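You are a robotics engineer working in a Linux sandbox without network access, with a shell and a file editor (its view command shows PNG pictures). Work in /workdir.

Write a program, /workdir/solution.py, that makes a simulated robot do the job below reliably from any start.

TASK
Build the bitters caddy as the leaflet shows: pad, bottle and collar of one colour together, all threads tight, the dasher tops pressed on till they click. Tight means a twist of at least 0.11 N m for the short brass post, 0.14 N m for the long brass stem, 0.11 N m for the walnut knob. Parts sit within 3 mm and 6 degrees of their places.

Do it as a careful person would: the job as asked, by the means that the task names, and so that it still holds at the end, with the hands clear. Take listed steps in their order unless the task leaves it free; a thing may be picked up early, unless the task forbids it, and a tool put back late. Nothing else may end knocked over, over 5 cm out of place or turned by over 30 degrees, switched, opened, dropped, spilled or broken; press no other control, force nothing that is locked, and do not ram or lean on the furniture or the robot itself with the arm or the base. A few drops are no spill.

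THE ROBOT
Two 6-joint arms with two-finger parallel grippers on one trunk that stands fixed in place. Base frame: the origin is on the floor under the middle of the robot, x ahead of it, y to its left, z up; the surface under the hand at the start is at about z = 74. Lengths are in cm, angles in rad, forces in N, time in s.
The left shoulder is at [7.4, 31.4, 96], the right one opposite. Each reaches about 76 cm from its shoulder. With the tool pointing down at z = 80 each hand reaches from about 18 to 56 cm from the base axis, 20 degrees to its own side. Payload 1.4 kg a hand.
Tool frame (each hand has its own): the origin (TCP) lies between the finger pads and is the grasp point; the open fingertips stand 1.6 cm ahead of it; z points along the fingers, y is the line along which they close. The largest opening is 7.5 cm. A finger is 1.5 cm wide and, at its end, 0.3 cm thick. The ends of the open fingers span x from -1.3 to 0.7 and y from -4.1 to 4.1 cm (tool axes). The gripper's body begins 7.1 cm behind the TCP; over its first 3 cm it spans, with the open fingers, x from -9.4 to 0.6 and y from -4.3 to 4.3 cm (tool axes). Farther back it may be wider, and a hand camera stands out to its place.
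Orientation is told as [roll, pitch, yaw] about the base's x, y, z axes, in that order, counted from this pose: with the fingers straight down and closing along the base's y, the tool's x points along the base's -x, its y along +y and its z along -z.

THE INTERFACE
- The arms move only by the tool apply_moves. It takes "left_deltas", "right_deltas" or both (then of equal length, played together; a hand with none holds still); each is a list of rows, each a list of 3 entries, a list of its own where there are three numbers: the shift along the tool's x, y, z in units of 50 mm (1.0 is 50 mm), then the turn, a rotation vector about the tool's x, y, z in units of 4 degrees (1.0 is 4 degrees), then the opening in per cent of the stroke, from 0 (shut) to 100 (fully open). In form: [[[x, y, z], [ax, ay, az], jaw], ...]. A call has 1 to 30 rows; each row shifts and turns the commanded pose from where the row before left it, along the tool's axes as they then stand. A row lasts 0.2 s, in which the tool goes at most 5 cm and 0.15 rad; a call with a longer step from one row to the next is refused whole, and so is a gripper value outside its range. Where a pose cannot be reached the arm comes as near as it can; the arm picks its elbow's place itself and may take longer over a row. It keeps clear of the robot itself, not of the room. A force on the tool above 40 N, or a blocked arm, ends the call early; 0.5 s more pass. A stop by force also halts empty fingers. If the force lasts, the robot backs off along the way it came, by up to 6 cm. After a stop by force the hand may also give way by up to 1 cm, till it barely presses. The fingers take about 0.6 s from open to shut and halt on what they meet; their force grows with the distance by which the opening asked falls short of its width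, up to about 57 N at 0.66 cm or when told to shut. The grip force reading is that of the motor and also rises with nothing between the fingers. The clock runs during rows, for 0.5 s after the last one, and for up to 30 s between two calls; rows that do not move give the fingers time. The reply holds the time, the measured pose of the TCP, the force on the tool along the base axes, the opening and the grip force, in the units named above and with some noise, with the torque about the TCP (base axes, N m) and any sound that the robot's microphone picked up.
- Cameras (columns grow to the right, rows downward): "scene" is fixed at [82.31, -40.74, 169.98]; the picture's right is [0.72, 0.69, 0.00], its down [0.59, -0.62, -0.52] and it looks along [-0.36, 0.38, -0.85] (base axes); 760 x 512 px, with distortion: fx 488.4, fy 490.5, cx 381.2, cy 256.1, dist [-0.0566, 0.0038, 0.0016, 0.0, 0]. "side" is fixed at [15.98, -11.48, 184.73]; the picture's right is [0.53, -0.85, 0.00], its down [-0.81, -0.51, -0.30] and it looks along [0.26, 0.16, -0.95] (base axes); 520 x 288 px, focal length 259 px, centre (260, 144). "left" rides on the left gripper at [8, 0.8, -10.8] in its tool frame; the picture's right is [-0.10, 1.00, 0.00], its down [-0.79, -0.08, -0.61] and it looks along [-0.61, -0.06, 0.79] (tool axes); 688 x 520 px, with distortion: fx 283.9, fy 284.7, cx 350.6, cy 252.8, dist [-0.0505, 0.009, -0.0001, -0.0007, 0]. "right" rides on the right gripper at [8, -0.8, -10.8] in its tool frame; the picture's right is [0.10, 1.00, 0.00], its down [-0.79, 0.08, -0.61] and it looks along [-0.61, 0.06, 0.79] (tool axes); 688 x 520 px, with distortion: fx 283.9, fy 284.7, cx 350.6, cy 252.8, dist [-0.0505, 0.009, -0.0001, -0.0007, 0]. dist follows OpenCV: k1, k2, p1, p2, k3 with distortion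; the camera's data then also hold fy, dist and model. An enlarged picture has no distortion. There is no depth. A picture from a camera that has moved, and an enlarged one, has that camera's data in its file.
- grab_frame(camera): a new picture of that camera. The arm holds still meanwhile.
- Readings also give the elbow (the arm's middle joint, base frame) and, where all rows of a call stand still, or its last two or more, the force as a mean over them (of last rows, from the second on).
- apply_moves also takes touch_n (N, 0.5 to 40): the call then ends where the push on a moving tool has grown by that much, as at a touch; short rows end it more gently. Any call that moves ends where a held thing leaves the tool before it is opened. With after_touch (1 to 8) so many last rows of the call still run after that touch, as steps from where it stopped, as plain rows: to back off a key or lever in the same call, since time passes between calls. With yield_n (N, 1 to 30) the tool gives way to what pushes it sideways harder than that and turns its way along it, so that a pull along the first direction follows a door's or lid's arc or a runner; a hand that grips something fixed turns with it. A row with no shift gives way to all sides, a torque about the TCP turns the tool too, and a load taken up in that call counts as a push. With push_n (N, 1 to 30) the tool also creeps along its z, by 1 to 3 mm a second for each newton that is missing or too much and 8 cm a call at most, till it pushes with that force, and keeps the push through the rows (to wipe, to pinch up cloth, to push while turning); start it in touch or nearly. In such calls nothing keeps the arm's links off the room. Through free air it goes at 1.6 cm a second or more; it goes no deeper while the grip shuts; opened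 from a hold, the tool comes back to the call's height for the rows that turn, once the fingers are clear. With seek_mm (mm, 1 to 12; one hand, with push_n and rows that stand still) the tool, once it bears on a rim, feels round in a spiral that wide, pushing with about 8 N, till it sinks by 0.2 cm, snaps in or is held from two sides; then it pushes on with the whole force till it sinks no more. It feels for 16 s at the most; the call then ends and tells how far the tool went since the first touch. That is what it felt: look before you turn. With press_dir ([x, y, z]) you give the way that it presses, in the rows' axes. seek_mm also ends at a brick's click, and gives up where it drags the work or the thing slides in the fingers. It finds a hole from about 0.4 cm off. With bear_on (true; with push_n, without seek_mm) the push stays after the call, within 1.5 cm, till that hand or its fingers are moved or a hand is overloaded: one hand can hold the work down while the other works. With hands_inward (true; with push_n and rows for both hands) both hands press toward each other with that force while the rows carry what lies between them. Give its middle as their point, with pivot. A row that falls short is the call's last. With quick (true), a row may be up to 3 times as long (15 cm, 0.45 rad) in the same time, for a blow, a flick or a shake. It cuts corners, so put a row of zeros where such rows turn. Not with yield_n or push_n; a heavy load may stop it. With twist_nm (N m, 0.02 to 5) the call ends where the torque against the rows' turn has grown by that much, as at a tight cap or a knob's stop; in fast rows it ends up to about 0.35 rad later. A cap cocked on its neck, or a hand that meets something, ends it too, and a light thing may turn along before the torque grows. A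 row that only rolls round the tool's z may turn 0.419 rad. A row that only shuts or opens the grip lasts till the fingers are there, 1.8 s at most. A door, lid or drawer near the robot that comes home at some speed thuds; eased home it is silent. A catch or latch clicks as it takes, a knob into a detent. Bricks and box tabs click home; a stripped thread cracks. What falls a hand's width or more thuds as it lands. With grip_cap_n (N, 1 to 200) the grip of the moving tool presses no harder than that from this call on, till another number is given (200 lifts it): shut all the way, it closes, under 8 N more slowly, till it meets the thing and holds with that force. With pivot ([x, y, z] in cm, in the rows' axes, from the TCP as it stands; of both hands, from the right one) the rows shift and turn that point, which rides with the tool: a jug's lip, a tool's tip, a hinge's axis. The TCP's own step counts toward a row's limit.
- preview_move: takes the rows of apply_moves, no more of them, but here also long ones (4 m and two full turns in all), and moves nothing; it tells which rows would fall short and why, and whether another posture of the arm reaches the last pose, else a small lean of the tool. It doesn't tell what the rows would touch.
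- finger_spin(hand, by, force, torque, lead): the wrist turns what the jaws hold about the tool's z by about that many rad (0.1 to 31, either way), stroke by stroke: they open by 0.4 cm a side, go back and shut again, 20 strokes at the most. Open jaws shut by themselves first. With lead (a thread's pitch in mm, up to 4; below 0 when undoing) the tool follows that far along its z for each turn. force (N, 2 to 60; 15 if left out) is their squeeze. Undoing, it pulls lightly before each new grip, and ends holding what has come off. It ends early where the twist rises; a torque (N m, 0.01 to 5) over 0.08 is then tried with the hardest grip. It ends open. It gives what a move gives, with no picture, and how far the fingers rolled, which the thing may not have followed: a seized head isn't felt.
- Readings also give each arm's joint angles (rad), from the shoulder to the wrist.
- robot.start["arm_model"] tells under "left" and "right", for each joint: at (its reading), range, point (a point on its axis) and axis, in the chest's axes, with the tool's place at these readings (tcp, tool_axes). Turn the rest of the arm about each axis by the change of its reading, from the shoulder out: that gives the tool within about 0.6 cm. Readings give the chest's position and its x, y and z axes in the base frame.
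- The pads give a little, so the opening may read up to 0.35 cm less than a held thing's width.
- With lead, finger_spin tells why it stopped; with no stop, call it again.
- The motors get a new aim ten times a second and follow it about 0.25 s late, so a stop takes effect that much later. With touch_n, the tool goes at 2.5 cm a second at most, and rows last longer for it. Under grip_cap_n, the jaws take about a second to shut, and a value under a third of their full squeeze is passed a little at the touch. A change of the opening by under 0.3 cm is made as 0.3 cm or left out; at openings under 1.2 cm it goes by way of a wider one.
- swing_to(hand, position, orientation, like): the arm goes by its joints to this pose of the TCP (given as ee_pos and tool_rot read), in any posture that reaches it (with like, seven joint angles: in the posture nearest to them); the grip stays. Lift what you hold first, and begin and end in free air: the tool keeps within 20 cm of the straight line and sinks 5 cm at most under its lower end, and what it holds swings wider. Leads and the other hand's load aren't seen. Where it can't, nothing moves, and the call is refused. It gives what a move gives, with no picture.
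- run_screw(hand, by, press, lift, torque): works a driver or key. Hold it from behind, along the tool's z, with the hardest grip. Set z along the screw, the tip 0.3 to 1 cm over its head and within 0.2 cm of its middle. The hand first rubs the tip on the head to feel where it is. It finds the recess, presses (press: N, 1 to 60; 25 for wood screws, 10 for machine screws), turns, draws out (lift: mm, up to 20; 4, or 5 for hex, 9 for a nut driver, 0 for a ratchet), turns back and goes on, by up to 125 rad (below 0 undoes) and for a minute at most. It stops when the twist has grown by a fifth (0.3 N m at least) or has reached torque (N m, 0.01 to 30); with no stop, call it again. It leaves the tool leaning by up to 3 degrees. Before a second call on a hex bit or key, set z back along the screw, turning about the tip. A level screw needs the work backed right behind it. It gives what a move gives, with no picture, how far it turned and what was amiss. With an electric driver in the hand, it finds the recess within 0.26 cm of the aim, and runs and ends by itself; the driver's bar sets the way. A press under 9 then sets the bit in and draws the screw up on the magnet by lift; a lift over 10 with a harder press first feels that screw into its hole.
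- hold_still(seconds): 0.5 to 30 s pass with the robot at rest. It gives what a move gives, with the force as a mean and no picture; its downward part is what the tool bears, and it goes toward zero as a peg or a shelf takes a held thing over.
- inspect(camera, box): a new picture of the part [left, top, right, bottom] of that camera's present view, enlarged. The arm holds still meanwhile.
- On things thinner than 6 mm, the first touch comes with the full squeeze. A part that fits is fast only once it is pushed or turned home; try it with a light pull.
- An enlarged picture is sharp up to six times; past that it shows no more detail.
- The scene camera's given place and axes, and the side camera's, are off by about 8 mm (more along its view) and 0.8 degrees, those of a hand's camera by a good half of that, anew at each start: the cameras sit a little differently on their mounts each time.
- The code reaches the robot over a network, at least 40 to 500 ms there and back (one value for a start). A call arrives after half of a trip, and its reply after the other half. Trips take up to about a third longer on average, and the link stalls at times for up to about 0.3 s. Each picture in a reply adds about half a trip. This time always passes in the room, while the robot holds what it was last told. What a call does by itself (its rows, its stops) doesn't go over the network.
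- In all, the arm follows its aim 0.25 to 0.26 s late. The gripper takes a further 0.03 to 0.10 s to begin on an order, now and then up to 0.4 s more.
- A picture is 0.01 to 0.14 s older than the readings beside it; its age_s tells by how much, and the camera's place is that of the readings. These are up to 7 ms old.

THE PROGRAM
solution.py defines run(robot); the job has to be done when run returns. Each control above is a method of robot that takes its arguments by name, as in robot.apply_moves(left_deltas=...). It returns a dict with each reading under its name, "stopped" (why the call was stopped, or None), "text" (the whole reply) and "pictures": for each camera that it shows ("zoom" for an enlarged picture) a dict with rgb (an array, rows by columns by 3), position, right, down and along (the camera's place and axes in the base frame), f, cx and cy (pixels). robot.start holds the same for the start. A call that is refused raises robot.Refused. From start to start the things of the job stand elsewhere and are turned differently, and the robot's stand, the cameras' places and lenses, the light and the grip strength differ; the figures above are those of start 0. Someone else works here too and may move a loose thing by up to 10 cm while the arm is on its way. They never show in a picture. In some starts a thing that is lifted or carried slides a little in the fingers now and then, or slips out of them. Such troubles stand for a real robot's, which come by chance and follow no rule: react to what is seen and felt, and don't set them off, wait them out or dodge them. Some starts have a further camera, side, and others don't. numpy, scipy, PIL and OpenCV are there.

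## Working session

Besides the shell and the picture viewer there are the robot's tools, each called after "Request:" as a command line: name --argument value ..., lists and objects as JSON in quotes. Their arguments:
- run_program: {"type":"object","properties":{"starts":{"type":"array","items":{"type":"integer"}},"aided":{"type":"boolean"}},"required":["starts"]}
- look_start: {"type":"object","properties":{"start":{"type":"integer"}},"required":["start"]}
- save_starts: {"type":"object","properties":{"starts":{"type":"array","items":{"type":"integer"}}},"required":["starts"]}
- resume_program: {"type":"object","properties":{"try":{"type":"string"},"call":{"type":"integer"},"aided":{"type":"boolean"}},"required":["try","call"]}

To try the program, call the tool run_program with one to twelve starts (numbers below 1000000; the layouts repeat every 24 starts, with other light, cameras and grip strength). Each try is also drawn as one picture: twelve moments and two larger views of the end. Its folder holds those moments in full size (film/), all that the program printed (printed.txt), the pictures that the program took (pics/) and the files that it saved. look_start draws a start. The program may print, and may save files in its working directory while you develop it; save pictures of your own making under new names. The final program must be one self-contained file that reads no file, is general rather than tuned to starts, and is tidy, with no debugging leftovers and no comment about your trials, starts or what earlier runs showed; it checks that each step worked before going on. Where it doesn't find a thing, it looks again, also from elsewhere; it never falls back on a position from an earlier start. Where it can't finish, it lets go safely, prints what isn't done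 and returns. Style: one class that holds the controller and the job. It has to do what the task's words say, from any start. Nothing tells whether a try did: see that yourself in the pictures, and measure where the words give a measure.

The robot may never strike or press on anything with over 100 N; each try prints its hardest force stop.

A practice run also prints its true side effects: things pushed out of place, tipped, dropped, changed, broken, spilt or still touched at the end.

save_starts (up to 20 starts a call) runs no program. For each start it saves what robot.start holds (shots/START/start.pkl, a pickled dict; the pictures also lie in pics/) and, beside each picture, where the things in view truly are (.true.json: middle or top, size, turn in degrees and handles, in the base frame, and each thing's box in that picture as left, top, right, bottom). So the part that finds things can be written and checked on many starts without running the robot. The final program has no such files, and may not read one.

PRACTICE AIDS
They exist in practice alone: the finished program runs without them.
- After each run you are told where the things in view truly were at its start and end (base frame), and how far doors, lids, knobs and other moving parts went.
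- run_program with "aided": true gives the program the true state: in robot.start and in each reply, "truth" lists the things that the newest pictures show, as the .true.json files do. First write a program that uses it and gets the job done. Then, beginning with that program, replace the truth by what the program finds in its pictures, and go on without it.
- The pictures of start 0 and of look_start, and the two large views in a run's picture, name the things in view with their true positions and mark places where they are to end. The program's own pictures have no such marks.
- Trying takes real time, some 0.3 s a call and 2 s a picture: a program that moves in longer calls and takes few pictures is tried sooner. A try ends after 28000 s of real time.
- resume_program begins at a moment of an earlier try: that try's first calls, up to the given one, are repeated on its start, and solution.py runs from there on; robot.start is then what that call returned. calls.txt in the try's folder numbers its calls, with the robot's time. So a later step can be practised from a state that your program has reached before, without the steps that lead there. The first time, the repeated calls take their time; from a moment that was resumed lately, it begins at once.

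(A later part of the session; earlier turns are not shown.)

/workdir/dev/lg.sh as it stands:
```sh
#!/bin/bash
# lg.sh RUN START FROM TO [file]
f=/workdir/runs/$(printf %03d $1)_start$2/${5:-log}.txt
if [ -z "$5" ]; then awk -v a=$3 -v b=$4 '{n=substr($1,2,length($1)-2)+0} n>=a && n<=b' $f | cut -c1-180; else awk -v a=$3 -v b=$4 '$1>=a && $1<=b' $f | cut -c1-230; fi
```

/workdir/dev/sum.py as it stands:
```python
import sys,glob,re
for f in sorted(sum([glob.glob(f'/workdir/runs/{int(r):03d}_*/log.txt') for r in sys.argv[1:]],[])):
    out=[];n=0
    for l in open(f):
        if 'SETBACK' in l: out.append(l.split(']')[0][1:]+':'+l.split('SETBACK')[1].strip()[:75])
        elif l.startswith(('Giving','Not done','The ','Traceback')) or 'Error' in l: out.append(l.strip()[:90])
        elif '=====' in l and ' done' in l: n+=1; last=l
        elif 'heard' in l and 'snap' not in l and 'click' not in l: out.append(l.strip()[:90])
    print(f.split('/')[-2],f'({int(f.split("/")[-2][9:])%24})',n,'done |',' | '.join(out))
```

Request:
run_program --starts '[184,185,186,187,188,189,190,191,192,193,194,195]'

```text
start 184: the program ran to its end; ended at 2439 s after 1108 calls; force stops 0; side effects: none; picture: runs/046_start184/film.png
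truly, at the start (base frame, cm): marble caddy base middle [54.4, 2.5, 75.4], turned 47.0 degrees; walnut gallery plate middle [58.8, -32.8, 75.4], turned -91.0 degrees; orange bitters bottle middle [61.3, 33.3, 79.9], turned -90.0 degrees; orange neck collar middle [46.9, 36.6, 75.0], turned -96.0 degrees; red bitters bottle middle [61.3, 45.7, 79.9], turned -90.0 degrees; red neck collar middle [52.8, 27.1, 75.0], turned -90.0 degrees; green bitters bottle middle [61.3, 27.1, 79.9], turned -90.0 degrees; green neck collar middle [48.5, 44.9, 75.0], turned -162.0 degrees; blue bitters bottle middle [58.4, 39.0, 79.9], turned -70.0 degrees; blue neck collar middle [52.8, 33.3, 75.0], turned -90.0 degrees; short brass post middle [57.0, -44.7, 77.6], turned -91.0 degrees; long brass stem middle [62.5, -44.9, 78.4], turned -91.0 degrees; walnut knob middle [46.5, -45.0, 75.8], turned -91.0 degrees; steel dasher top middle [42.2, 43.9, 76.0], turned 52.0 degrees; steel dasher top middle [26.9, 34.9, 75.5], turned 135.0 degrees; steel dasher top middle [35.6, -24.0, 75.5], turned 101.0 degrees
truly, at the end (base frame, cm): marble caddy base middle [31.6, 0.8, 75.4], turned 48.0 degrees; walnut gallery plate middle [31.6, 0.8, 80.5], turned -43.0 degrees; orange bitters bottle middle [31.9, -5.0, 80.6], turned -165.0 degrees; orange neck collar middle [31.9, -4.9, 83.9], turned 92.0 degrees; red bitters bottle middle [37.4, 1.1, 80.6], turned -150.0 degrees; red neck collar middle [37.3, 1.2, 83.9], turned -123.0 degrees; green bitters bottle middle [31.4, 6.6, 80.6], turned -118.0 degrees; green neck collar middle [31.3, 6.6, 83.9], turned -129.0 degrees; blue bitters bottle middle [25.8, 0.6, 80.6], turned -147.0 degrees; blue neck collar middle [25.8, 0.6, 83.9],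 turned -179.0 degrees; short brass post middle [31.6, 0.8, 79.1], turned -23.0 degrees; long brass stem middle [31.6, 0.8, 85.3], turned -37.0 degrees; walnut knob middle [31.6, 0.8, 89.7], turned 73.0 degrees; steel dasher top middle [37.4, 1.1, 86.3], turned 83.0 degrees; steel dasher top middle [31.9, -5.0, 86.3], turned -44.0 degrees; steel dasher top middle [25.8, 0.6, 86.3], turned -168.0 degrees
The caddy is built.

start 185: the program ran to its end; ended at 989 s after 447 calls; force stops 0; side effects: bc bottle orange is still touched; picture: runs/046_start185/film.png
truly, at the start (base frame, cm): marble caddy base middle [45.9, 16.6, 75.4], turned -168.0 degrees; walnut gallery plate middle [58.1, -14.8, 75.4], turned -91.0 degrees; orange bitters bottle middle [61.4, 48.1, 79.9], turned -89.0 degrees; orange neck collar middle [50.3, 55.2, 75.0], turned -34.0 degrees; red bitters bottle middle [61.3, 60.5, 79.9], turned -89.0 degrees; red neck collar middle [53.0, 41.9, 75.0], turned -89.0 degrees; green bitters bottle middle [61.5, 41.9, 79.9], turned -89.0 degrees; green neck collar middle [52.8, 60.4, 75.0], turned -89.0 degrees; blue bitters bottle middle [61.4, 54.3, 79.9], turned -89.0 degrees; blue neck collar middle [52.9, 48.1, 75.0], turned -89.0 degrees; short brass post middle [58.0, -27.6, 75.4], turned 119.0 degrees; long brass stem middle [61.9, -26.8, 78.4], turned -91.0 degrees; walnut knob middle [45.9, -27.1, 75.8], turned -91.0 degrees; steel dasher top middle [45.4, 54.2, 76.0], turned -89.0 degrees; steel dasher top middle [45.5, 44.9, 76.0], turned -89.0 degrees; steel dasher top middle [43.4, -10.3, 76.0], turned 63.0 degrees
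truly, at the end (base frame, cm): marble caddy base middle [31.3, 0.7, 75.4], turned -139.0 degrees; walnut gallery plate middle [58.1, -14.8, 75.4], turned -91.0 degrees; orange bitters bottle middle [31.5, 33.5, 92.3], turned -14.0 degrees; orange neck collar middle [50.3, 55.2, 75.0], turned -34.0 degrees; red bitters bottle middle [25.6, 1.2, 80.6], turned 164.0 degrees; red neck collar middle [53.0, 41.9, 75.0], turned -89.0 degrees; green bitters bottle middle [30.9, -5.0, 80.6], turned -148.0 degrees; green neck collar middle [52.8, 60.4, 75.0], turned -89.0 degrees; blue bitters bottle middle [37.1, 0.3, 80.6], turned -167.0 degrees; blue neck collar middle [52.9, 48.1, 75.0], turned -89.0 degrees; short brass post middle [31.3, 0.7, 79.1], turned 75.0 degrees; long brass stem middle [61.9, -26.8, 78.4], turned -91.0 degrees; walnut knob middle [45.9, -27.1, 75.8], turned -91.0 degrees; steel dasher top middle [45.4, 54.2, 76.0], turned -89.0 degrees; steel dasher top middle [45.5, 44.9, 76.0], turned -89.0 degrees; steel dasher top middle [43.4, -10.3, 76.0], turned 63.0 degrees
Giving up: too many setbacks
The hands aren't clear: too many setbacks
Not done: orange bottle, plate, brass stem, blue collar, green collar, red collar, orange collar, dasher, dasher, dasher, dasher, knob

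start 186: the program ran to its end; ended at 2856 s after 1229 calls; force stops 0; side effects: none; picture: runs/046_start186/film.png
truly, at the start (base frame, cm): marble caddy base middle [47.1, 1.9, 75.4], turned 141.0 degrees; walnut gallery plate middle [58.3, -26.1, 75.4], turned -90.0 degrees; orange bitters bottle middle [61.3, 38.3, 79.9], turned -90.0 degrees; orange neck collar middle [52.8, 44.5, 75.0], turned -90.0 degrees; red bitters bottle middle [61.3, 50.7, 79.9], turned -90.0 degrees; red neck collar middle [50.7, 30.7, 75.0], turned -71.0 degrees; green bitters bottle middle [61.3, 32.1, 79.9], turned -90.0 degrees; green neck collar middle [52.8, 50.7, 75.0], turned -90.0 degrees; blue bitters bottle middle [58.5, 45.1, 79.9], turned 99.0 degrees; blue neck collar middle [55.9, 37.1, 75.0], turned -112.0 degrees; short brass post middle [52.6, -38.5, 75.4], turned -125.0 degrees; long brass stem middle [62.3, -38.1, 78.4], turned -90.0 degrees; walnut knob middle [46.3, -38.6, 75.8], turned -90.0 degrees; steel dasher top middle [45.3, 44.5, 76.0], turned -90.0 degrees; steel dasher top middle [45.3, 35.2, 76.0], turned -90.0 degrees; steel dasher top middle [35.7, -19.9, 75.5], turned -86.0 degrees
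truly, at the end (base frame, cm): marble caddy base middle [32.9, 0.1, 75.4], turned 137.0 degrees; walnut gallery plate middle [32.8, 0.1, 80.5], turned -44.0 degrees; orange bitters bottle middle [38.6, 0.4, 80.6], turned -108.0 degrees; orange neck collar middle [38.6, 0.4, 83.9], turned -129.0 degrees; red bitters bottle middle [32.6, 6.0, 80.6], turned -142.0 degrees; red neck collar middle [32.6, 6.0, 83.9], turned -59.0 degrees; green bitters bottle middle [27.0, 0.0, 80.6], turned -134.0 degrees; green neck collar middle [27.0, 0.0, 83.9], turned -162.0 degrees; blue bitters bottle middle [33.1, -5.7, 80.6], turned 23.0 degrees; blue neck collar middle [33.0, -5.7, 83.9], turned 167.0 degrees; short brass post middle [32.9, 0.1, 79.1], turned 54.0 degrees; long brass stem middle [32.9, 0.1, 85.3], turned -52.0 degrees; walnut knob middle [32.9, 0.1, 89.7], turned 24.0 degrees; steel dasher top middle [32.6, 6.0, 86.3], turned -147.0 degrees; steel dasher top middle [38.6, 0.4, 86.3], turned -179.0 degrees; steel dasher top middle [27.0, 0.0, 86.3], turned -55.0 degrees
The caddy is built.

start 187: the program ran to its end; ended at 2752 s after 1198 calls; force stops 0; side effects: none; picture: runs/046_start187/film.png
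truly, at the start (base frame, cm): marble caddy base middle [41.9, 10.0, 75.4], turned -134.0 degrees; walnut gallery plate middle [57.9, -24.8, 75.4], turned 91.0 degrees; orange bitters bottle middle [61.3, 38.3, 79.9], turned -90.0 degrees; orange neck collar middle [49.6, 43.6, 75.0], turned -84.0 degrees; red bitters bottle middle [61.3, 50.7, 79.9], turned -90.0 degrees; red neck collar middle [50.0, 32.5, 75.0], turned -166.0 degrees; green bitters bottle middle [61.3, 32.1, 79.9], turned -90.0 degrees; green neck collar middle [55.2, 50.9, 75.0], turned -132.0 degrees; blue bitters bottle middle [61.3, 44.5, 79.9], turned -90.0 degrees; blue neck collar middle [52.8, 38.3, 75.0], turned -90.0 degrees; short brass post middle [54.7, -38.5, 75.4], turned 42.0 degrees; long brass stem middle [62.6, -38.0, 78.4], turned -92.0 degrees; walnut knob middle [46.6, -38.0, 75.8], turned -92.0 degrees; steel dasher top middle [45.3, 44.5, 76.0], turned -90.0 degrees; steel dasher top middle [45.3, 35.2, 76.0], turned -90.0 degrees; steel dasher top middle [46.6, -30.3, 76.0], turned -175.0 degrees
truly, at the end (base frame, cm): marble caddy base middle [30.4, 1.2, 75.4], turned -133.0 degrees; walnut gallery plate middle [30.4, 1.2, 80.5], turned 136.0 degrees; orange bitters bottle middle [30.1, 7.0, 80.6], turned -134.0 degrees; orange neck collar middle [30.1, 7.0, 83.9], turned -52.0 degrees; red bitters bottle middle [24.7, 1.1, 80.6], turned -138.0 degrees; red neck collar middle [24.7, 1.2, 83.9], turned 91.0 degrees; green bitters bottle middle [30.6, -4.5, 80.6], turned -151.0 degrees; green neck collar middle [30.6, -4.5, 83.9], turned 152.0 degrees; blue bitters bottle middle [36.2, 1.4, 80.6], turned -142.0 degrees; blue neck collar middle [36.1, 1.4, 83.9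], turned -162.0 degrees; short brass post middle [30.4, 1.2, 79.1], turned 55.0 degrees; long brass stem middle [30.4, 1.2, 85.3], turned -47.0 degrees; walnut knob middle [30.4, 1.2, 89.7], turned 35.0 degrees; steel dasher top middle [24.7, 1.1, 86.3], turned 179.0 degrees; steel dasher top middle [30.6, -4.5, 86.3], turned -92.0 degrees; steel dasher top middle [30.1, 7.0, 86.3], turned 6.0 degrees
The caddy is built.

start 188: the program ran to its end; ended at 3830 s after 1457 calls; force stops 0; side effects: none; picture: runs/046_start188/film.png
truly, at the start (base frame, cm): marble caddy base middle [54.1, 1.4, 75.4], turned -34.0 degrees; walnut gallery plate middle [58.9, -29.4, 75.4], turned -94.0 degrees; orange bitters bottle middle [61.3, 33.3, 79.9], turned -90.0 degrees; orange neck collar middle [52.8, 39.5, 75.0], turned -90.0 degrees; red bitters bottle middle [61.3, 45.7, 79.9], turned -90.0 degrees; red neck collar middle [50.9, 25.8, 75.0], turned -95.0 degrees; green bitters bottle middle [61.3, 27.1, 79.9], turned -90.0 degrees; green neck collar middle [52.8, 45.7, 75.0], turned -90.0 degrees; blue bitters bottle middle [61.3, 39.5, 79.9], turned -90.0 degrees; blue neck collar middle [49.5, 30.9, 75.0], turned 93.0 degrees; short brass post middle [48.9, -24.8, 75.4], turned 118.0 degrees; long brass stem middle [61.1, -42.8, 78.4], turned -93.0 degrees; walnut knob middle [45.1, -42.6, 75.8], turned -93.0 degrees; steel dasher top middle [29.7, 44.6, 75.5], turned -174.0 degrees; steel dasher top middle [45.3, 30.2, 76.0], turned -90.0 degrees; steel dasher top middle [35.2, -26.4, 75.5], turned 57.0 degrees
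truly, at the end (base frame, cm): marble caddy base middle [32.2, -0.2, 75.4], turned -44.0 degrees; walnut gallery plate middle [32.2, -0.2, 80.5], turned -45.0 degrees; orange bitters bottle middle [26.4, -0.2, 80.6], turned -148.0 degrees; orange neck collar middle [26.4, -0.1, 83.9], turned -101.0 degrees; red bitters bottle middle [32.2, -5.9, 80.6], turned -161.0 degrees; red neck collar middle [32.3, -5.8, 83.9], turned 48.0 degrees; green bitters bottle middle [37.9, -0.1, 80.6], turned -131.0 degrees; green neck collar middle [37.9, -0.1, 83.9], turned -140.0 degrees; blue bitters bottle middle [32.1, 5.7, 80.6], turned -152.0 degrees; blue neck collar middle [32.1, 5.6, 83.9], turned -103.0 degrees; short brass post middle [32.2, -0.2, 79.1], turned 7.0 degrees; long brass stem middle [32.2, -0.2, 85.3], turned -33.0 degrees; walnut knob middle [32.2, -0.2, 89.7], turned -8.0 degrees; steel dasher top middle [32.2, -5.9, 86.3], turned 13.0 degrees; steel dasher top middle [32.1, 5.7, 86.3], turned -154.0 degrees; steel dasher top middle [26.4, -0.2, 86.3], turned -8.0 degrees
The caddy is built.

start 189: the program ran to its end; ended at 3330 s after 1363 calls; force stops 0; side effects: none; picture: runs/046_start189/film.png
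truly, at the start (base frame, cm): marble caddy base middle [42.1, 8.5, 75.4], turned -91.0 degrees; walnut gallery plate middle [59.7, -31.4, 75.4], turned -93.0 degrees; orange bitters bottle middle [61.5, 33.0, 79.9], turned -92.0 degrees; orange neck collar middle [50.2, 38.1, 75.0], turned 179.0 degrees; red bitters bottle middle [61.9, 45.4, 79.9], turned -92.0 degrees; red neck collar middle [49.5, 26.2, 75.0], turned -180.0 degrees; green bitters bottle middle [61.2, 26.8, 79.9], turned -92.0 degrees; green neck collar middle [53.4, 45.7, 75.0], turned -92.0 degrees; blue bitters bottle middle [61.7, 39.2, 79.9], turned -92.0 degrees; blue neck collar middle [50.1, 33.2, 75.0], turned -172.0 degrees; short brass post middle [53.8, -43.6, 75.4], turned -132.0 degrees; long brass stem middle [63.0, -43.6, 78.4], turned -93.0 degrees; walnut knob middle [47.0, -43.1, 75.8], turned -93.0 degrees; steel dasher top middle [45.7, 39.7, 76.0], turned -92.0 degrees; steel dasher top middle [45.4, 30.4, 76.0], turned -92.0 degrees; steel dasher top middle [33.2, -29.2, 75.5], turned -21.0 degrees
truly, at the end (base frame, cm): marble caddy base middle [33.1, 0.3, 75.4], turned -134.0 degrees; walnut gallery plate middle [33.0, 0.3, 80.5], turned -46.0 degrees; orange bitters bottle middle [32.9, 6.1, 80.6], turned -139.0 degrees; orange neck collar middle [32.8, 6.1, 83.9], turned -166.0 degrees; red bitters bottle middle [27.3, 0.4, 80.6], turned -154.0 degrees; red neck collar middle [27.3, 0.4, 83.9], turned 103.0 degrees; green bitters bottle middle [33.1, -5.4, 80.6], turned -152.0 degrees; green neck collar middle [33.1, -5.4, 83.9], turned -151.0 degrees; blue bitters bottle middle [38.8, 0.4, 80.6], turned -147.0 degrees; blue neck collar middle [38.7, 0.4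, 83.9], turned 89.0 degrees; short brass post middle [33.1, 0.3, 79.1], turned 71.0 degrees; long brass stem middle [33.1, 0.3, 85.3], turned -63.0 degrees; walnut knob middle [33.1, 0.3, 89.7], turned 20.0 degrees; steel dasher top middle [27.3, 0.4, 86.3], turned -133.0 degrees; steel dasher top middle [33.1, -5.4, 86.3], turned 107.0 degrees; steel dasher top middle [32.9, 6.1, 86.3], turned 66.0 degrees
The caddy is built.

start 190: the program ran to its end; ended at 3817 s after 1370 calls; force stops 0; side effects: none; picture: runs/046_start190/film.png
truly, at the start (base frame, cm): marble caddy base middle [51.0, 8.9, 75.4], turned 36.0 degrees; walnut gallery plate middle [58.3, -26.1, 75.4], turned -90.0 degrees; orange bitters bottle middle [61.3, 38.3, 79.9], turned -90.0 degrees; orange neck collar middle [55.1, 45.8, 75.0], turned -173.0 degrees; red bitters bottle middle [61.3, 50.7, 79.9], turned -90.0 degrees; red neck collar middle [52.8, 32.1, 75.0], turned -90.0 degrees; green bitters bottle middle [61.3, 32.1, 79.9], turned -90.0 degrees; green neck collar middle [52.8, 50.7, 75.0], turned -90.0 degrees; blue bitters bottle middle [61.3, 44.5, 79.9], turned -90.0 degrees; blue neck collar middle [52.8, 38.3, 75.0], turned -90.0 degrees; short brass post middle [50.3, -38.8, 75.4], turned 84.0 degrees; long brass stem middle [62.3, -38.1, 78.4], turned -90.0 degrees; walnut knob middle [46.3, -38.6, 75.8], turned -90.0 degrees; steel dasher top middle [45.3, 44.5, 76.0], turned -90.0 degrees; steel dasher top middle [45.3, 35.2, 76.0], turned -90.0 degrees; steel dasher top middle [34.2, -19.6, 75.5], turned -120.0 degrees
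truly, at the end (base frame, cm): marble caddy base middle [32.9, 0.7, 75.4], turned 45.0 degrees; walnut gallery plate middle [32.9, 0.7, 80.5], turned -46.0 degrees; orange bitters bottle middle [32.9, -5.1, 80.6], turned -132.0 degrees; orange neck collar middle [32.9, -5.0, 83.9], turned 132.0 degrees; red bitters bottle middle [38.6, 0.7, 80.6], turned -152.0 degrees; red neck collar middle [38.6, 0.8, 83.9], turned -119.0 degrees; green bitters bottle middle [32.9, 6.6, 80.6], turned -135.0 degrees; green neck collar middle [32.9, 6.6, 84.0], turned -129.0 degrees; blue bitters bottle middle [27.0, 0.7, 80.6], turned -156.0 degrees; blue neck collar middle [27.1, 0.7, 83.9], turned 168.0 degrees; short brass post middle [32.9, 0.7, 79.1], turned 64.0 degrees; long brass stem middle [32.9, 0.7, 85.3], turned -56.0 degrees; walnut knob middle [32.9, 0.7, 89.7], turned -19.0 degrees; steel dasher top middle [32.9, 6.6, 86.3], turned -102.0 degrees; steel dasher top middle [27.0, 0.7, 86.3], turned 178.0 degrees; steel dasher top middle [38.6, 0.7, 86.3], turned -31.0 degrees
The caddy is built.

start 191: the program ran to its end; ended at 2967 s after 1145 calls; force stops 0; side effects: none; picture: runs/046_start191/film.png
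truly, at the start (base frame, cm): marble caddy base middle [48.6, 13.1, 75.4], turned -118.0 degrees; walnut gallery plate middle [58.1, -28.9, 75.4], turned -92.0 degrees; orange bitters bottle middle [61.3, 38.3, 79.9], turned -90.0 degrees; orange neck collar middle [52.8, 44.5, 75.0], turned -90.0 degrees; red bitters bottle middle [61.3, 50.7, 79.9], turned -90.0 degrees; red neck collar middle [52.8, 32.1, 75.0], turned -90.0 degrees; green bitters bottle middle [61.3, 32.1, 79.9], turned -90.0 degrees; green neck collar middle [52.8, 50.7, 75.0], turned -90.0 degrees; blue bitters bottle middle [61.3, 44.5, 79.9], turned -90.0 degrees; blue neck collar middle [52.8, 38.3, 75.0], turned -90.0 degrees; short brass post middle [51.8, -42.2, 75.4], turned 38.0 degrees; long brass stem middle [61.7, -41.1, 78.4], turned -92.0 degrees; walnut knob middle [45.7, -41.0, 75.8], turned -92.0 degrees; steel dasher top middle [42.3, 49.2, 76.0], turned 99.0 degrees; steel dasher top middle [45.3, 35.2, 76.0], turned -90.0 degrees; steel dasher top middle [35.1, -26.4, 75.5], turned 73.0 degrees
truly, at the end (base frame, cm): marble caddy base middle [32.8, 1.1, 75.4], turned -134.0 degrees; walnut gallery plate middle [32.8, 1.1, 80.5], turned -45.0 degrees; orange bitters bottle middle [32.6, 6.9, 80.6], turned -132.0 degrees; orange neck collar middle [32.6, 6.9, 83.9], turned -43.0 degrees; red bitters bottle middle [27.0, 1.1, 80.6], turned 176.0 degrees; red neck collar middle [27.1, 1.1, 83.9], turned -150.0 degrees; green bitters bottle middle [32.9, -4.5, 80.6], turned -148.0 degrees; green neck collar middle [32.9, -4.5, 83.9], turned -148.0 degrees; blue bitters bottle middle [38.6, 1.3, 80.6], turned -148.0 degrees; blue neck collar middle [38.6, 1.4, 83.9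], turned -162.0 degrees; short brass post middle [32.8, 1.1, 79.1], turned 126.0 degrees; long brass stem middle [32.8, 1.1, 85.3], turned -53.0 degrees; walnut knob middle [32.8, 1.1, 89.7], turned 53.0 degrees; steel dasher top middle [32.9, -4.5, 86.3], turned 82.0 degrees; steel dasher top middle [27.0, 1.1, 86.3], turned -163.0 degrees; steel dasher top middle [32.6, 6.9, 86.3], turned 46.0 degrees
The caddy is built.

start 192: the program ran to its end; ended at 2658 s after 1069 calls; force stops 0; side effects: none; picture: runs/046_start192/film.png
truly, at the start (base frame, cm): marble caddy base middle [43.2, 9.0, 75.4], turned 157.0 degrees; walnut gallery plate middle [58.6, -26.1, 75.4], turned -87.0 degrees; orange bitters bottle middle [61.3, 38.3, 79.9], turned -90.0 degrees; orange neck collar middle [46.7, 47.4, 75.0], turned -41.0 degrees; red bitters bottle middle [61.3, 50.7, 79.9], turned -90.0 degrees; red neck collar middle [56.3, 30.8, 75.0], turned 93.0 degrees; green bitters bottle middle [61.3, 32.1, 79.9], turned -90.0 degrees; green neck collar middle [52.8, 50.7, 75.0], turned -90.0 degrees; blue bitters bottle middle [61.3, 44.5, 79.9], turned -90.0 degrees; blue neck collar middle [50.6, 36.5, 75.0], turned 147.0 degrees; short brass post middle [57.7, -38.2, 77.6], turned -87.0 degrees; long brass stem middle [63.2, -37.9, 78.4], turned -87.0 degrees; walnut knob middle [47.2, -39.2, 75.8], turned -87.0 degrees; steel dasher top middle [27.2, 38.8, 75.5], turned 37.0 degrees; steel dasher top middle [45.3, 35.2, 76.0], turned -90.0 degrees; steel dasher top middle [35.4, -24.6, 75.5], turned 101.0 degrees
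truly, at the end (base frame, cm): marble caddy base middle [33.6, -0.2, 75.4], turned 138.0 degrees; walnut gallery plate middle [33.6, -0.2, 80.5], turned -44.0 degrees; orange bitters bottle middle [39.4, 0.1, 80.6], turned -144.0 degrees; orange neck collar middle [39.4, 0.2, 83.9], turned -139.0 degrees; red bitters bottle middle [33.3, 5.6, 80.6], turned -142.0 degrees; red neck collar middle [33.3, 5.6, 83.9], turned 179.0 degrees; green bitters bottle middle [27.8, -0.6, 80.6], turned -153.0 degrees; green neck collar middle [27.8, -0.6, 83.9], turned -175.0 degrees; blue bitters bottle middle [33.8, -6.0, 80.6], turned -171.0 degrees; blue neck collar middle [33.9, -5.9, 83.9], turned 140.0 degrees; short brass post middle [33.6, -0.2, 79.1], turned -10.0 degrees; long brass stem middle [33.6, -0.2, 85.3], turned -42.0 degrees; walnut knob middle [33.6, -0.2, 89.7], turned 94.0 degrees; steel dasher top middle [33.3, 5.6, 86.3], turned -34.0 degrees; steel dasher top middle [39.4, 0.1, 86.3], turned 153.0 degrees; steel dasher top middle [33.8, -6.0, 86.3], turned 134.0 degrees
The caddy is built.

start 193: the program ran to its end; ended at 2812 s after 1146 calls; force stops 0; side effects: none; picture: runs/046_start193/film.png
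truly, at the start (base frame, cm): marble caddy base middle [45.0, 6.4, 75.4], turned -133.0 degrees; walnut gallery plate middle [58.3, -26.1, 75.4], turned -90.0 degrees; orange bitters bottle middle [61.3, 37.9, 79.9], turned -92.0 degrees; orange neck collar middle [52.9, 44.3, 75.0], turned -92.0 degrees; red bitters bottle middle [61.6, 50.3, 79.9], turned -92.0 degrees; red neck collar middle [50.2, 31.2, 75.0], turned -80.0 degrees; green bitters bottle middle [61.1, 31.7, 79.9], turned -92.0 degrees; green neck collar middle [53.1, 50.5, 75.0], turned -92.0 degrees; blue bitters bottle middle [61.4, 44.1, 79.9], turned -92.0 degrees; blue neck collar middle [52.8, 38.1, 75.0], turned -92.0 degrees; short brass post middle [51.0, -39.1, 75.4], turned -102.0 degrees; long brass stem middle [62.3, -38.1, 78.4], turned -90.0 degrees; walnut knob middle [46.3, -38.6, 75.8], turned -90.0 degrees; steel dasher top middle [45.4, 44.5, 76.0], turned -92.0 degrees; steel dasher top middle [45.2, 35.2, 76.0], turned -92.0 degrees; steel dasher top middle [45.3, -29.4, 76.0], turned 112.0 degrees
truly, at the end (base frame, cm): marble caddy base middle [32.3, 0.6, 75.4], turned -132.0 degrees; walnut gallery plate middle [32.4, 0.6, 80.5], turned -43.0 degrees; orange bitters bottle middle [32.1, 6.5, 80.6], turned -132.0 degrees; orange neck collar middle [32.0, 6.5, 83.9], turned -23.0 degrees; red bitters bottle middle [26.5, 0.4, 80.6], turned -179.0 degrees; red neck collar middle [26.5, 0.4, 83.9], turned -177.0 degrees; green bitters bottle middle [32.6, -5.2, 80.6], turned -137.0 degrees; green neck collar middle [32.6, -5.2, 83.9], turned -159.0 degrees; blue bitters bottle middle [38.1, 0.9, 80.6], turned -148.0 degrees; blue neck collar middle [38.1, 0.9,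 83.9], turned 169.0 degrees; short brass post middle [32.3, 0.6, 79.1], turned 29.0 degrees; long brass stem middle [32.3, 0.6, 85.3], turned -43.0 degrees; walnut knob middle [32.3, 0.6, 89.7], turned 78.0 degrees; steel dasher top middle [26.5, 0.4, 86.3], turned -179.0 degrees; steel dasher top middle [32.1, 6.5, 86.3], turned -122.0 degrees; steel dasher top middle [38.1, 0.9, 86.3], turned 102.0 degrees
The caddy is built.

start 194: the program ran to its end; ended at 2419 s after 1090 calls; force stops 0; side effects: none; picture: runs/046_start194/film.png
truly, at the start (base frame, cm): marble caddy base middle [52.8, 13.8, 75.4], turned 173.0 degrees; walnut gallery plate middle [60.2, -21.1, 75.4], turned -92.0 degrees; orange bitters bottle middle [61.3, 43.1, 79.9], turned -91.0 degrees; orange neck collar middle [50.0, 49.4, 75.0], turned 107.0 degrees; red bitters bottle middle [61.5, 55.5, 79.9], turned -91.0 degrees; red neck collar middle [52.6, 37.1, 75.0], turned -91.0 degrees; green bitters bottle middle [61.1, 36.9, 79.9], turned -91.0 degrees; green neck collar middle [53.0, 55.7, 75.0], turned -91.0 degrees; blue bitters bottle middle [61.4, 49.3, 79.9], turned -91.0 degrees; blue neck collar middle [52.8, 43.3, 75.0], turned -91.0 degrees; short brass post middle [58.3, -33.0, 77.6], turned -92.0 degrees; long brass stem middle [63.8, -33.2, 78.4], turned -92.0 degrees; walnut knob middle [47.8, -33.2, 75.8], turned -92.0 degrees; steel dasher top middle [45.0, 54.2, 76.0], turned 132.0 degrees; steel dasher top middle [45.2, 40.3, 76.0], turned -91.0 degrees; steel dasher top middle [35.4, -21.2, 75.5], turned 173.0 degrees
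truly, at the end (base frame, cm): marble caddy base middle [31.1, 0.0, 75.4], turned 138.0 degrees; walnut gallery plate middle [31.1, 0.0, 80.5], turned -43.0 degrees; orange bitters bottle middle [36.8, 0.3, 80.6], turned -180.0 degrees; orange neck collar middle [36.8, 0.4, 83.9], turned -125.0 degrees; red bitters bottle middle [30.8, 5.9, 80.6], turned -165.0 degrees; red neck collar middle [30.8, 6.0, 83.9], turned -152.0 degrees; green bitters bottle middle [25.3, -0.2, 80.6], turned -160.0 degrees; green neck collar middle [25.3, -0.1, 83.9], turned -179.0 degrees; blue bitters bottle middle [31.4, -5.7, 80.6], turned -164.0 degrees; blue neck collar middle [31.4, -5.7, 83.9], turned 57.0 degrees; short brass post middle [31.1, 0.0, 79.1], turned -15.0 degrees; long brass stem middle [31.1, 0.0, 85.3], turned -51.0 degrees; walnut knob middle [31.1, 0.0, 89.7], turned 37.0 degrees; steel dasher top middle [30.8, 5.9, 86.3], turned 64.0 degrees; steel dasher top middle [36.8, 0.3, 86.3], turned -11.0 degrees; steel dasher top middle [31.4, -5.7, 86.3], turned -154.0 degrees
The caddy is built.

start 195: the program ran to its end; ended at 2704 s after 1183 calls; force stops 0; side effects: none; picture: runs/046_start195/film.png
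truly, at the start (base frame, cm): marble caddy base middle [52.1, 3.4, 75.4], turned 119.0 degrees; walnut gallery plate middle [58.6, -30.4, 75.4], turned -90.0 degrees; orange bitters bottle middle [61.3, 33.3, 79.9], turned -90.0 degrees; orange neck collar middle [52.8, 39.5, 75.0], turned -90.0 degrees; red bitters bottle middle [61.3, 45.7, 79.9], turned -90.0 degrees; red neck collar middle [55.8, 25.8, 75.0], turned -118.0 degrees; green bitters bottle middle [61.3, 27.1, 79.9], turned -90.0 degrees; green neck collar middle [52.8, 45.7, 75.0], turned -90.0 degrees; blue bitters bottle middle [61.3, 39.5, 79.9], turned -90.0 degrees; blue neck collar middle [50.7, 32.3, 75.0], turned -165.0 degrees; short brass post middle [52.8, -42.3, 75.4], turned 56.0 degrees; long brass stem middle [62.6, -42.4, 78.4], turned -90.0 degrees; walnut knob middle [46.6, -42.9, 75.8], turned -90.0 degrees; steel dasher top middle [46.3, 44.8, 76.0], turned -50.0 degrees; steel dasher top middle [45.3, 30.2, 76.0], turned -90.0 degrees; steel dasher top middle [45.8, -24.2, 76.0], turned -116.0 degrees
truly, at the end (base frame, cm): marble caddy base middle [31.4, 0.0, 75.4], turned 136.0 degrees; walnut gallery plate middle [31.4, -0.1, 80.5], turned -45.0 degrees; orange bitters bottle middle [37.1, 0.1, 80.6], turned -134.0 degrees; orange neck collar middle [37.1, 0.2, 83.9], turned -123.0 degrees; red bitters bottle middle [31.2, 5.8, 80.6], turned -143.0 degrees; red neck collar middle [31.2, 5.8, 83.9], turned 118.0 degrees; green bitters bottle middle [25.6, -0.2, 80.6], turned 34.0 degrees; green neck collar middle [25.6, -0.1, 83.9], turned -88.0 degrees; blue bitters bottle middle [31.4, -5.8, 80.6], turned -152.0 degrees; blue neck collar middle [31.4, -5.7, 83.9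], turned -1.0 degrees; short brass post middle [31.4, 0.0, 79.1], turned 76.0 degrees; long brass stem middle [31.4, 0.0, 85.3], turned -44.0 degrees; walnut knob middle [31.4, 0.0, 89.7], turned 52.0 degrees; steel dasher top middle [37.1, 0.1, 86.3], turned 9.0 degrees; steel dasher top middle [31.2, 5.8, 86.3], turned -147.0 degrees; steel dasher top middle [31.4, -5.8, 86.3], turned -102.0 degrees
The caddy is built.
```

```bash
cd /workdir; python3 dev/sum.py 46 | cut -c1-200; grep -h leant runs/046*/trace.txt | cut -c1-200; tail -50 runs/046_start185/log.txt | cut -c1-260
```

```text
046_start184 (16) 16 done | 265:the blue bottle doesn't go on | [369] heard: thud | 371:TEST DROP orange bottle carry 0.59 at [45.9 11.4 90.9] | 689:TEST DROP orange collar carry 0.26 at [48.6 28.9 81
046_start185 (17) 4 done | 406:TEST DROP orange bottle carry 0.73 at [41.2 10.7 80.6] | 432:something is in the hand's way | 433:there is no room to fit the orange bottle | 434:there is no room to fit
046_start186 (18) 16 done | 384:TEST DROP orange bottle carry 0.16 at [59.8 36.1 78.1] | 725:the fingers rest on something beside the red collar | 744:the fingers rest on something beside the red coll
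046_start187 (19) 16 done | [368] heard: thud | 370:TEST DROP red bottle carry 0.58 at [45.5 14.7 88.1] | 744:the fingers missed the red collar | 751:the red collar isn't where it was | 840:TEST DROP 
046_start188 (20) 16 done | 175:the brass post hasn't caught its thread | 612:TEST DROP blue collar carry 0.33 at [47.  23.7 81.4] | 696:the fingers rest on something beside the red collar | 716:the f
046_start189 (21) 16 done | 313:TEST DROP green bottle lift 2.3 at [59.9 26.8 75.7] | 687:the red collar isn't where it was | [773] heard: thud | 775:TEST DROP dasher carry 0.77 at [39.9 -5.7 87.5] | 
046_start190 (22) 16 done | 104:stopped in row 14 (right hand): the held thing left the tool; the commanded | [749] heard: thud | 751:TEST DROP dasher carry 0.41 at [ 33.4 -16.9  85.2] | 853:the dashe
046_start191 (23) 16 done | 121:stopped in row 6 (right hand): the held thing left the tool; the commanded  | 130:the brass post isn't where it was | 825:TEST DROP dasher lift 4.0 at [44.2 35.1 77.9] 
046_start192 (0) 16 done | 565:TEST DROP green collar carry 0.28 at [53.4 41.2 81.7] | 624:the fingers rest on something beside the red collar | 695:the dasher isn't where it was | 815:TEST DROP dashe
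046_start193 (1) 16 done | 151:TEST DROP brass post carry 0.55 at [ 32.3 -10.2  80.3] | 720:the fingers rest on something beside the red collar | 903:TEST DROP dasher carry 0.35 at [44.6 28.6 81. ] | 
046_start194 (2) 16 done | 103:TEST DROP brass post carry 0.49 at [ 51.9 -16.8  79.5] | 354:TEST DROP orange bottle lift 3.9 at [62.2 42.4 77.5] | 610:the blue collar isn't where it was | The caddy is
046_start195 (3) 16 done | 319:TEST DROP green bottle carry 0.23 at [59.2 22.3 79.8] | 724:the fingers rest on something beside the red collar | 744:the fingers rest on something beside the red collar
[436]     held 0.89 [  1.85   0.01  -2.22   0.02 -15.57  -0.03] grasp [  -7.    -0.1   -6.4  -63.1   -0.4 -168.5]
[436] SETBACK there is no room to put the orange bottle down
[436] ===== before regain t=975 cpu=115
[436] install orange bottle
[436] SETBACK there is no room to fit the orange bottle
[436] ===== before regain t=975 cpu=115
[436] install orange bottle
[436] SETBACK there is no room to fit the orange bottle
[436] ===== before regain t=975 cpu=115
[437]     held 0.95 [-0.01  0.   -0.01  0.03  0.13 -0.02] grasp [  -7.    -0.1   -6.4  -63.3   -0.4 -168.4]
[437] SETBACK there is no room to put the orange bottle down
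[437] ===== before regain t=975 cpu=116
[437] install orange bottle
[437] SETBACK there is no room to fit the orange bottle
[437] ===== before regain t=975 cpu=116
[437] install orange bottle
[437] SETBACK there is no room to fit the orange bottle
Giving up: too many setbacks
[437] ===== before regain t=975 cpu=116
[438]     held 0.98 [ 0.04  0.   -0.04  0.02 -0.39 -0.01] grasp [  -7.    -0.1   -6.4  -62.8   -0.3 -168.6]
[438] SETBACK there is no room to put the orange bottle down
[438] ===== before regain t=975 cpu=117
[439]     held 1.0 [ 0.08  0.01 -0.07  0.03 -0.72 -0.02] grasp [  -6.9   -0.1   -6.5  -61.7   -0.3 -169. ]
[439] SETBACK there is no room to put the orange bottle down
[439] ===== before regain t=975 cpu=119
[440]     held 0.96 [-0.01  0.01  0.    0.02  0.15 -0.02] grasp [  -6.9   -0.1   -6.5  -61.9   -0.2 -168.9]
[440] SETBACK there is no room to put the orange bottle down
[440] ===== before regain t=975 cpu=120
[441]     held 1.03 [ 0.05  0.   -0.05  0.02 -0.43 -0.02] grasp [  -6.8   -0.1   -6.5  -61.3   -0.2 -169.2]
[441] SETBACK there is no room to put the orange bottle down
[441] ===== before regain t=975 cpu=121
[442]     held 0.95 [-0.04  0.    0.03  0.02  0.49 -0.01] grasp [  -6.9   -0.1   -6.5  -62.    -0.2 -168.9]
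[442] SETBACK there is no room to put the orange bottle down
[442] ===== before regain t=975 cpu=122
[443]     held 0.96 [ 0.05  0.   -0.06  0.01 -0.58 -0.01] grasp [  -6.8   -0.1   -6.6  -61.2   -0.1 -169.3]
[443] SETBACK there is no room to put the orange bottle down
[443] ===== before regain t=975 cpu=123
[444]     held 0.96 [ 0.03  0.   -0.02  0.01 -0.15 -0.01] grasp [  -6.8   -0.1   -6.6  -61.    -0.1 -169.3]
[444] SETBACK there is no room to put the orange bottle down
[444] ===== before regain t=975 cpu=124
[445]     held 0.98 [ 0.03  0.   -0.02  0.   -0.22 -0.01] grasp [  -6.8   -0.1   -6.6  -60.6   -0.1 -169.5]
[445] SETBACK there is no room to put the orange bottle down
[445] ===== before regain t=975 cpu=125
[446]     held 0.97 [ 0.01  0.   -0.02  0.02  0.   -0.01] grasp [  -6.8   -0.1   -6.6  -60.6   -0.1 -169.5]
[446] SETBACK there is no room to put the orange bottle down
[446] ===== before regain t=975 cpu=126
[447]     held 0.98 [ 0.01  0.   -0.02  0.    0.01 -0.  ] grasp [  -6.7   -0.1   -6.7  -60.7   -0.1 -169.5]
[447] SETBACK there is no room to put the orange bottle down
The hands aren't clear: too many setbacks
Not done: orange bottle, plate, brass stem, blue collar, green collar, red collar, orange collar, dasher, dasher, dasher, dasher, knob
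```

```bash
cd /workdir; for s in 184 185 186 187 188 189 190 191 192 193 194 195; do echo "== $s"; grep -h "SETBACK\|heard" runs/046_start$s/log.txt | grep -v "click\|snap" | cut -c1-140 | head -14; done; dev/lg.sh 46 185 395 436
```

```text
== 184
[265] SETBACK the blue bottle doesn't go on
[369] heard: thud
[371] SETBACK TEST DROP orange bottle carry 0.59 at [45.9 11.4 90.9]
[689] SETBACK TEST DROP orange collar carry 0.26 at [48.6 28.9 81.4]
[788] SETBACK the dasher doesn't go on
[802] SETBACK the dasher doesn't go on
== 185
[406] SETBACK TEST DROP orange bottle carry 0.73 at [41.2 10.7 80.6]
[432] SETBACK something is in the hand's way
[433] SETBACK there is no room to fit the orange bottle
[434] SETBACK there is no room to fit the orange bottle
[436] SETBACK there is no room to put the orange bottle down
[436] SETBACK there is no room to fit the orange bottle
[436] SETBACK there is no room to fit the orange bottle
[437] SETBACK there is no room to put the orange bottle down
[437] SETBACK there is no room to fit the orange bottle
[437] SETBACK there is no room to fit the orange bottle
[438] SETBACK there is no room to put the orange bottle down
[439] SETBACK there is no room to put the orange bottle down
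[440] SETBACK there is no room to put the orange bottle down
[441] SETBACK there is no room to put the orange bottle down
== 186
[384] SETBACK TEST DROP orange bottle carry 0.16 at [59.8 36.1 78.1]
[725] SETBACK the fingers rest on something beside the red collar
[744] SETBACK the fingers rest on something beside the red collar
[763] SETBACK the fingers rest on something beside the red collar
[783] SETBACK TEST DROP red collar carry 0.52 at [42.7 17.9 83.4]
== 187
[368] heard: thud
[370] SETBACK TEST DROP red bottle carry 0.58 at [45.5 14.7 88.1]
[744] SETBACK the fingers missed the red collar
[751] SETBACK the red collar isn't where it was
[840] SETBACK TEST DROP dasher carry 0.15 at [ 36.7 -23.6  78.7]
== 188
[175] SETBACK the brass post hasn't caught its thread
[612] SETBACK TEST DROP blue collar carry 0.33 at [47.  23.7 81.4]
[696] SETBACK the fingers rest on something beside the red collar
[716] SETBACK the fingers rest on something beside the red collar
[736] SETBACK the fingers rest on something beside the red collar
[829] head pan, tilt: [0.086, 0.988] | heard: thud
[831] SETBACK TEST DROP dasher carry 0.23 at [ 34.4 -24.9  82.3]
[897] SETBACK the dasher doesn't go on
[963] SETBACK the dasher isn't where it was
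== 189
[313] SETBACK TEST DROP green bottle lift 2.3 at [59.9 26.8 75.7]
[687] SETBACK the red collar isn't where it was
[773] heard: thud
[775] SETBACK TEST DROP dasher carry 0.77 at [39.9 -5.7 87.5]
== 190
[104] SETBACK stopped in row 14 (right hand): the held thing left the tool; the commanded pose is now the measured one
[749] heard: thud
[751] SETBACK TEST DROP dasher carry 0.41 at [ 33.4 -16.9  85.2]
[853] SETBACK the dasher doesn't go on
[928] SETBACK TEST DROP dasher lift 3.3 at [ 32.  -20.4  76.9]
== 191
[121] SETBACK stopped in row 6 (right hand): the held thing left the tool; the commanded pose is now the measured one
[130] SETBACK the brass post isn't where it was
[825] SETBACK TEST DROP dasher lift 4.0 at [44.2 35.1 77.9]
[880] SETBACK TEST DROP dasher lift 4.4 at [ 34.3 -26.6  78.3]
[915] SETBACK the dasher doesn't go on
== 192
[565] SETBACK TEST DROP green collar carry 0.28 at [53.4 41.2 81.7]
[624] SETBACK the fingers rest on something beside the red collar
[695] SETBACK the dasher isn't where it was
[815] SETBACK TEST DROP dasher carry 0.44 at [47.  23.  82.9]
== 193
[151] SETBACK TEST DROP brass post carry 0.55 at [ 32.3 -10.2  80.3]
[720] SETBACK the fingers rest on something beside the red collar
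[903] SETBACK TEST DROP dasher carry 0.35 at [44.6 28.6 81. ]
== 194
[103] SETBACK TEST DROP brass post carry 0.49 at [ 51.9 -16.8  79.5]
[354] SETBACK TEST DROP orange bottle lift 3.9 at [62.2 42.4 77.5]
[610] SETBACK the blue collar isn't where it was
== 195
[319] SETBACK TEST DROP green bottle carry 0.23 at [59.2 22.3 79.8]
[724] SETBACK the fingers rest on something beside the red collar
[744] SETBACK the fingers rest on something beside the red collar
[826] SETBACK TEST DROP dasher lift 3.5 at [ 46.1 -24.4  78.2]
[395] head pan, tilt: [0.152, 0.979]
[396] head pan, tilt: [0.152, 0.979]
[397]     saw orange bottle True 0.91 [-0.03  0.01  0.05  0.1  -0.14  1.29]
[398] head pan, tilt: [0.152, 0.979]
[399] head pan, tilt: [0.152, 0.979]
[400] head pan, tilt: [0.152, 0.979]
[401] head pan, tilt: [0.152, 0.979]
[402] head pan, tilt: [0.152, 0.979]
[403] head pan, tilt: [0.152, 0.979]
[404] head pan, tilt: [0.152, 0.979]
[405] head pan, tilt: [0.152, 0.979]
[406] head pan, tilt: [0.152, 0.979]
[406] SETBACK TEST DROP orange bottle carry 0.73 at [41.2 10.7 80.6]
[406] ===== before regain t=906 cpu=107
[407] head pan, tilt: [0.152, 0.979]
[408] head pan, tilt: [0.152, 0.979]
[408] install orange bottle
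[409] head pan, tilt: [0.152, 0.979]
[410] head pan, tilt: [0.152, 0.979]
[411]   recognise orange bottle [  39.4   12.7   75.9 -103.9   38.1  103.9]
[412] head pan, tilt: [0.152, 0.979]
[412]   hold [32.1 18.9 77.2] tilt 0 q [ 0.45  0.51  2.08  0.54  1.56 -0.31]
[413] head pan, tilt: [0.152, 0.979]
[414] head pan, tilt: [0.152, 0.979]
[415]     saw orange bottle True 0.97 [-0.2  -0.13 -0.29  0.3   0.38 -0.16]
[415]   hold [32.  18.8 77. ] tilt 1 q [ 0.45  0.52  2.08  0.54  1.56 -0.3 ]
[416] head pan, tilt: [0.152, 0.979]
[417] head pan, tilt: [0.152, 0.979]
[418] head pan, tilt: [0.152, 0.979]
[419]     saw orange bottle True 0.99 [-0.07  0.01 -0.    0.36  0.47 -0.13]
[420] head pan, tilt: [0.152, 0.979]
[421] head pan, tilt: [0.152, 0.979]
[422] head pan, tilt: [0.152, 0.979]
[423] head pan, tilt: [0.152, 0.979]
[424] head pan, tilt: [0.152, 0.979]
[425]     held 0.63 [-0.27 -0.09 -0.99  0.01 -7.38  0.1 ] grasp [ -10.    -0.1    0.3 -118.5   -0.3 -135. ]
[426] head pan, tilt: [0.152, 0.979]
[427] head pan, tilt: [0.152, 0.979]
[428]     held 0.73 [  1.18  -0.01  -4.48   0.04 -25.89  -0.07] grasp [  -8.8   -0.1   -4.2  -85.3   -0.4 -158.3]
[429] head pan, tilt: [0.152, 0.979]
[430] head pan, tilt: [0.152, 0.979]
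[431] head pan, tilt: [0.152, 0.979]
[432] head pan, tilt: [0.152, 0.979]
[432] SETBACK something is in the hand's way
[432] ===== before regain t=967 cpu=114
[433] head pan, tilt: [0.152, 0.979]
[433] install orange bottle
[433] SETBACK there is no room to fit the orange bottle
[433] ===== before regain t=970 cpu=114
[434] head pan, tilt: [0.152, 0.979]
[434] install orange bottle
[434] SETBACK there is no room to fit the orange bottle
[434] ===== before regain t=972 cpu=114
[435] head pan, tilt: [0.152, 0.979]
[436]     held 0.89 [  1.85   0.01  -2.22   0.02 -15.57  -0.03] grasp [  -7.    -0.1   -6.4  -63.1   -0.4 -168.5]
[436] SETBACK there is no room to put the orange bottle down
[436] ===== before regain t=975 cpu=115
[436] install orange bottle
[436] SETBACK there is no room to fit the orange bottle
[436] ===== before regain t=975 cpu=115
[436] install orange bottle
[436] SETBACK there is no room to fit the orange bottle
[436] ===== before regain t=975 cpu=115
```

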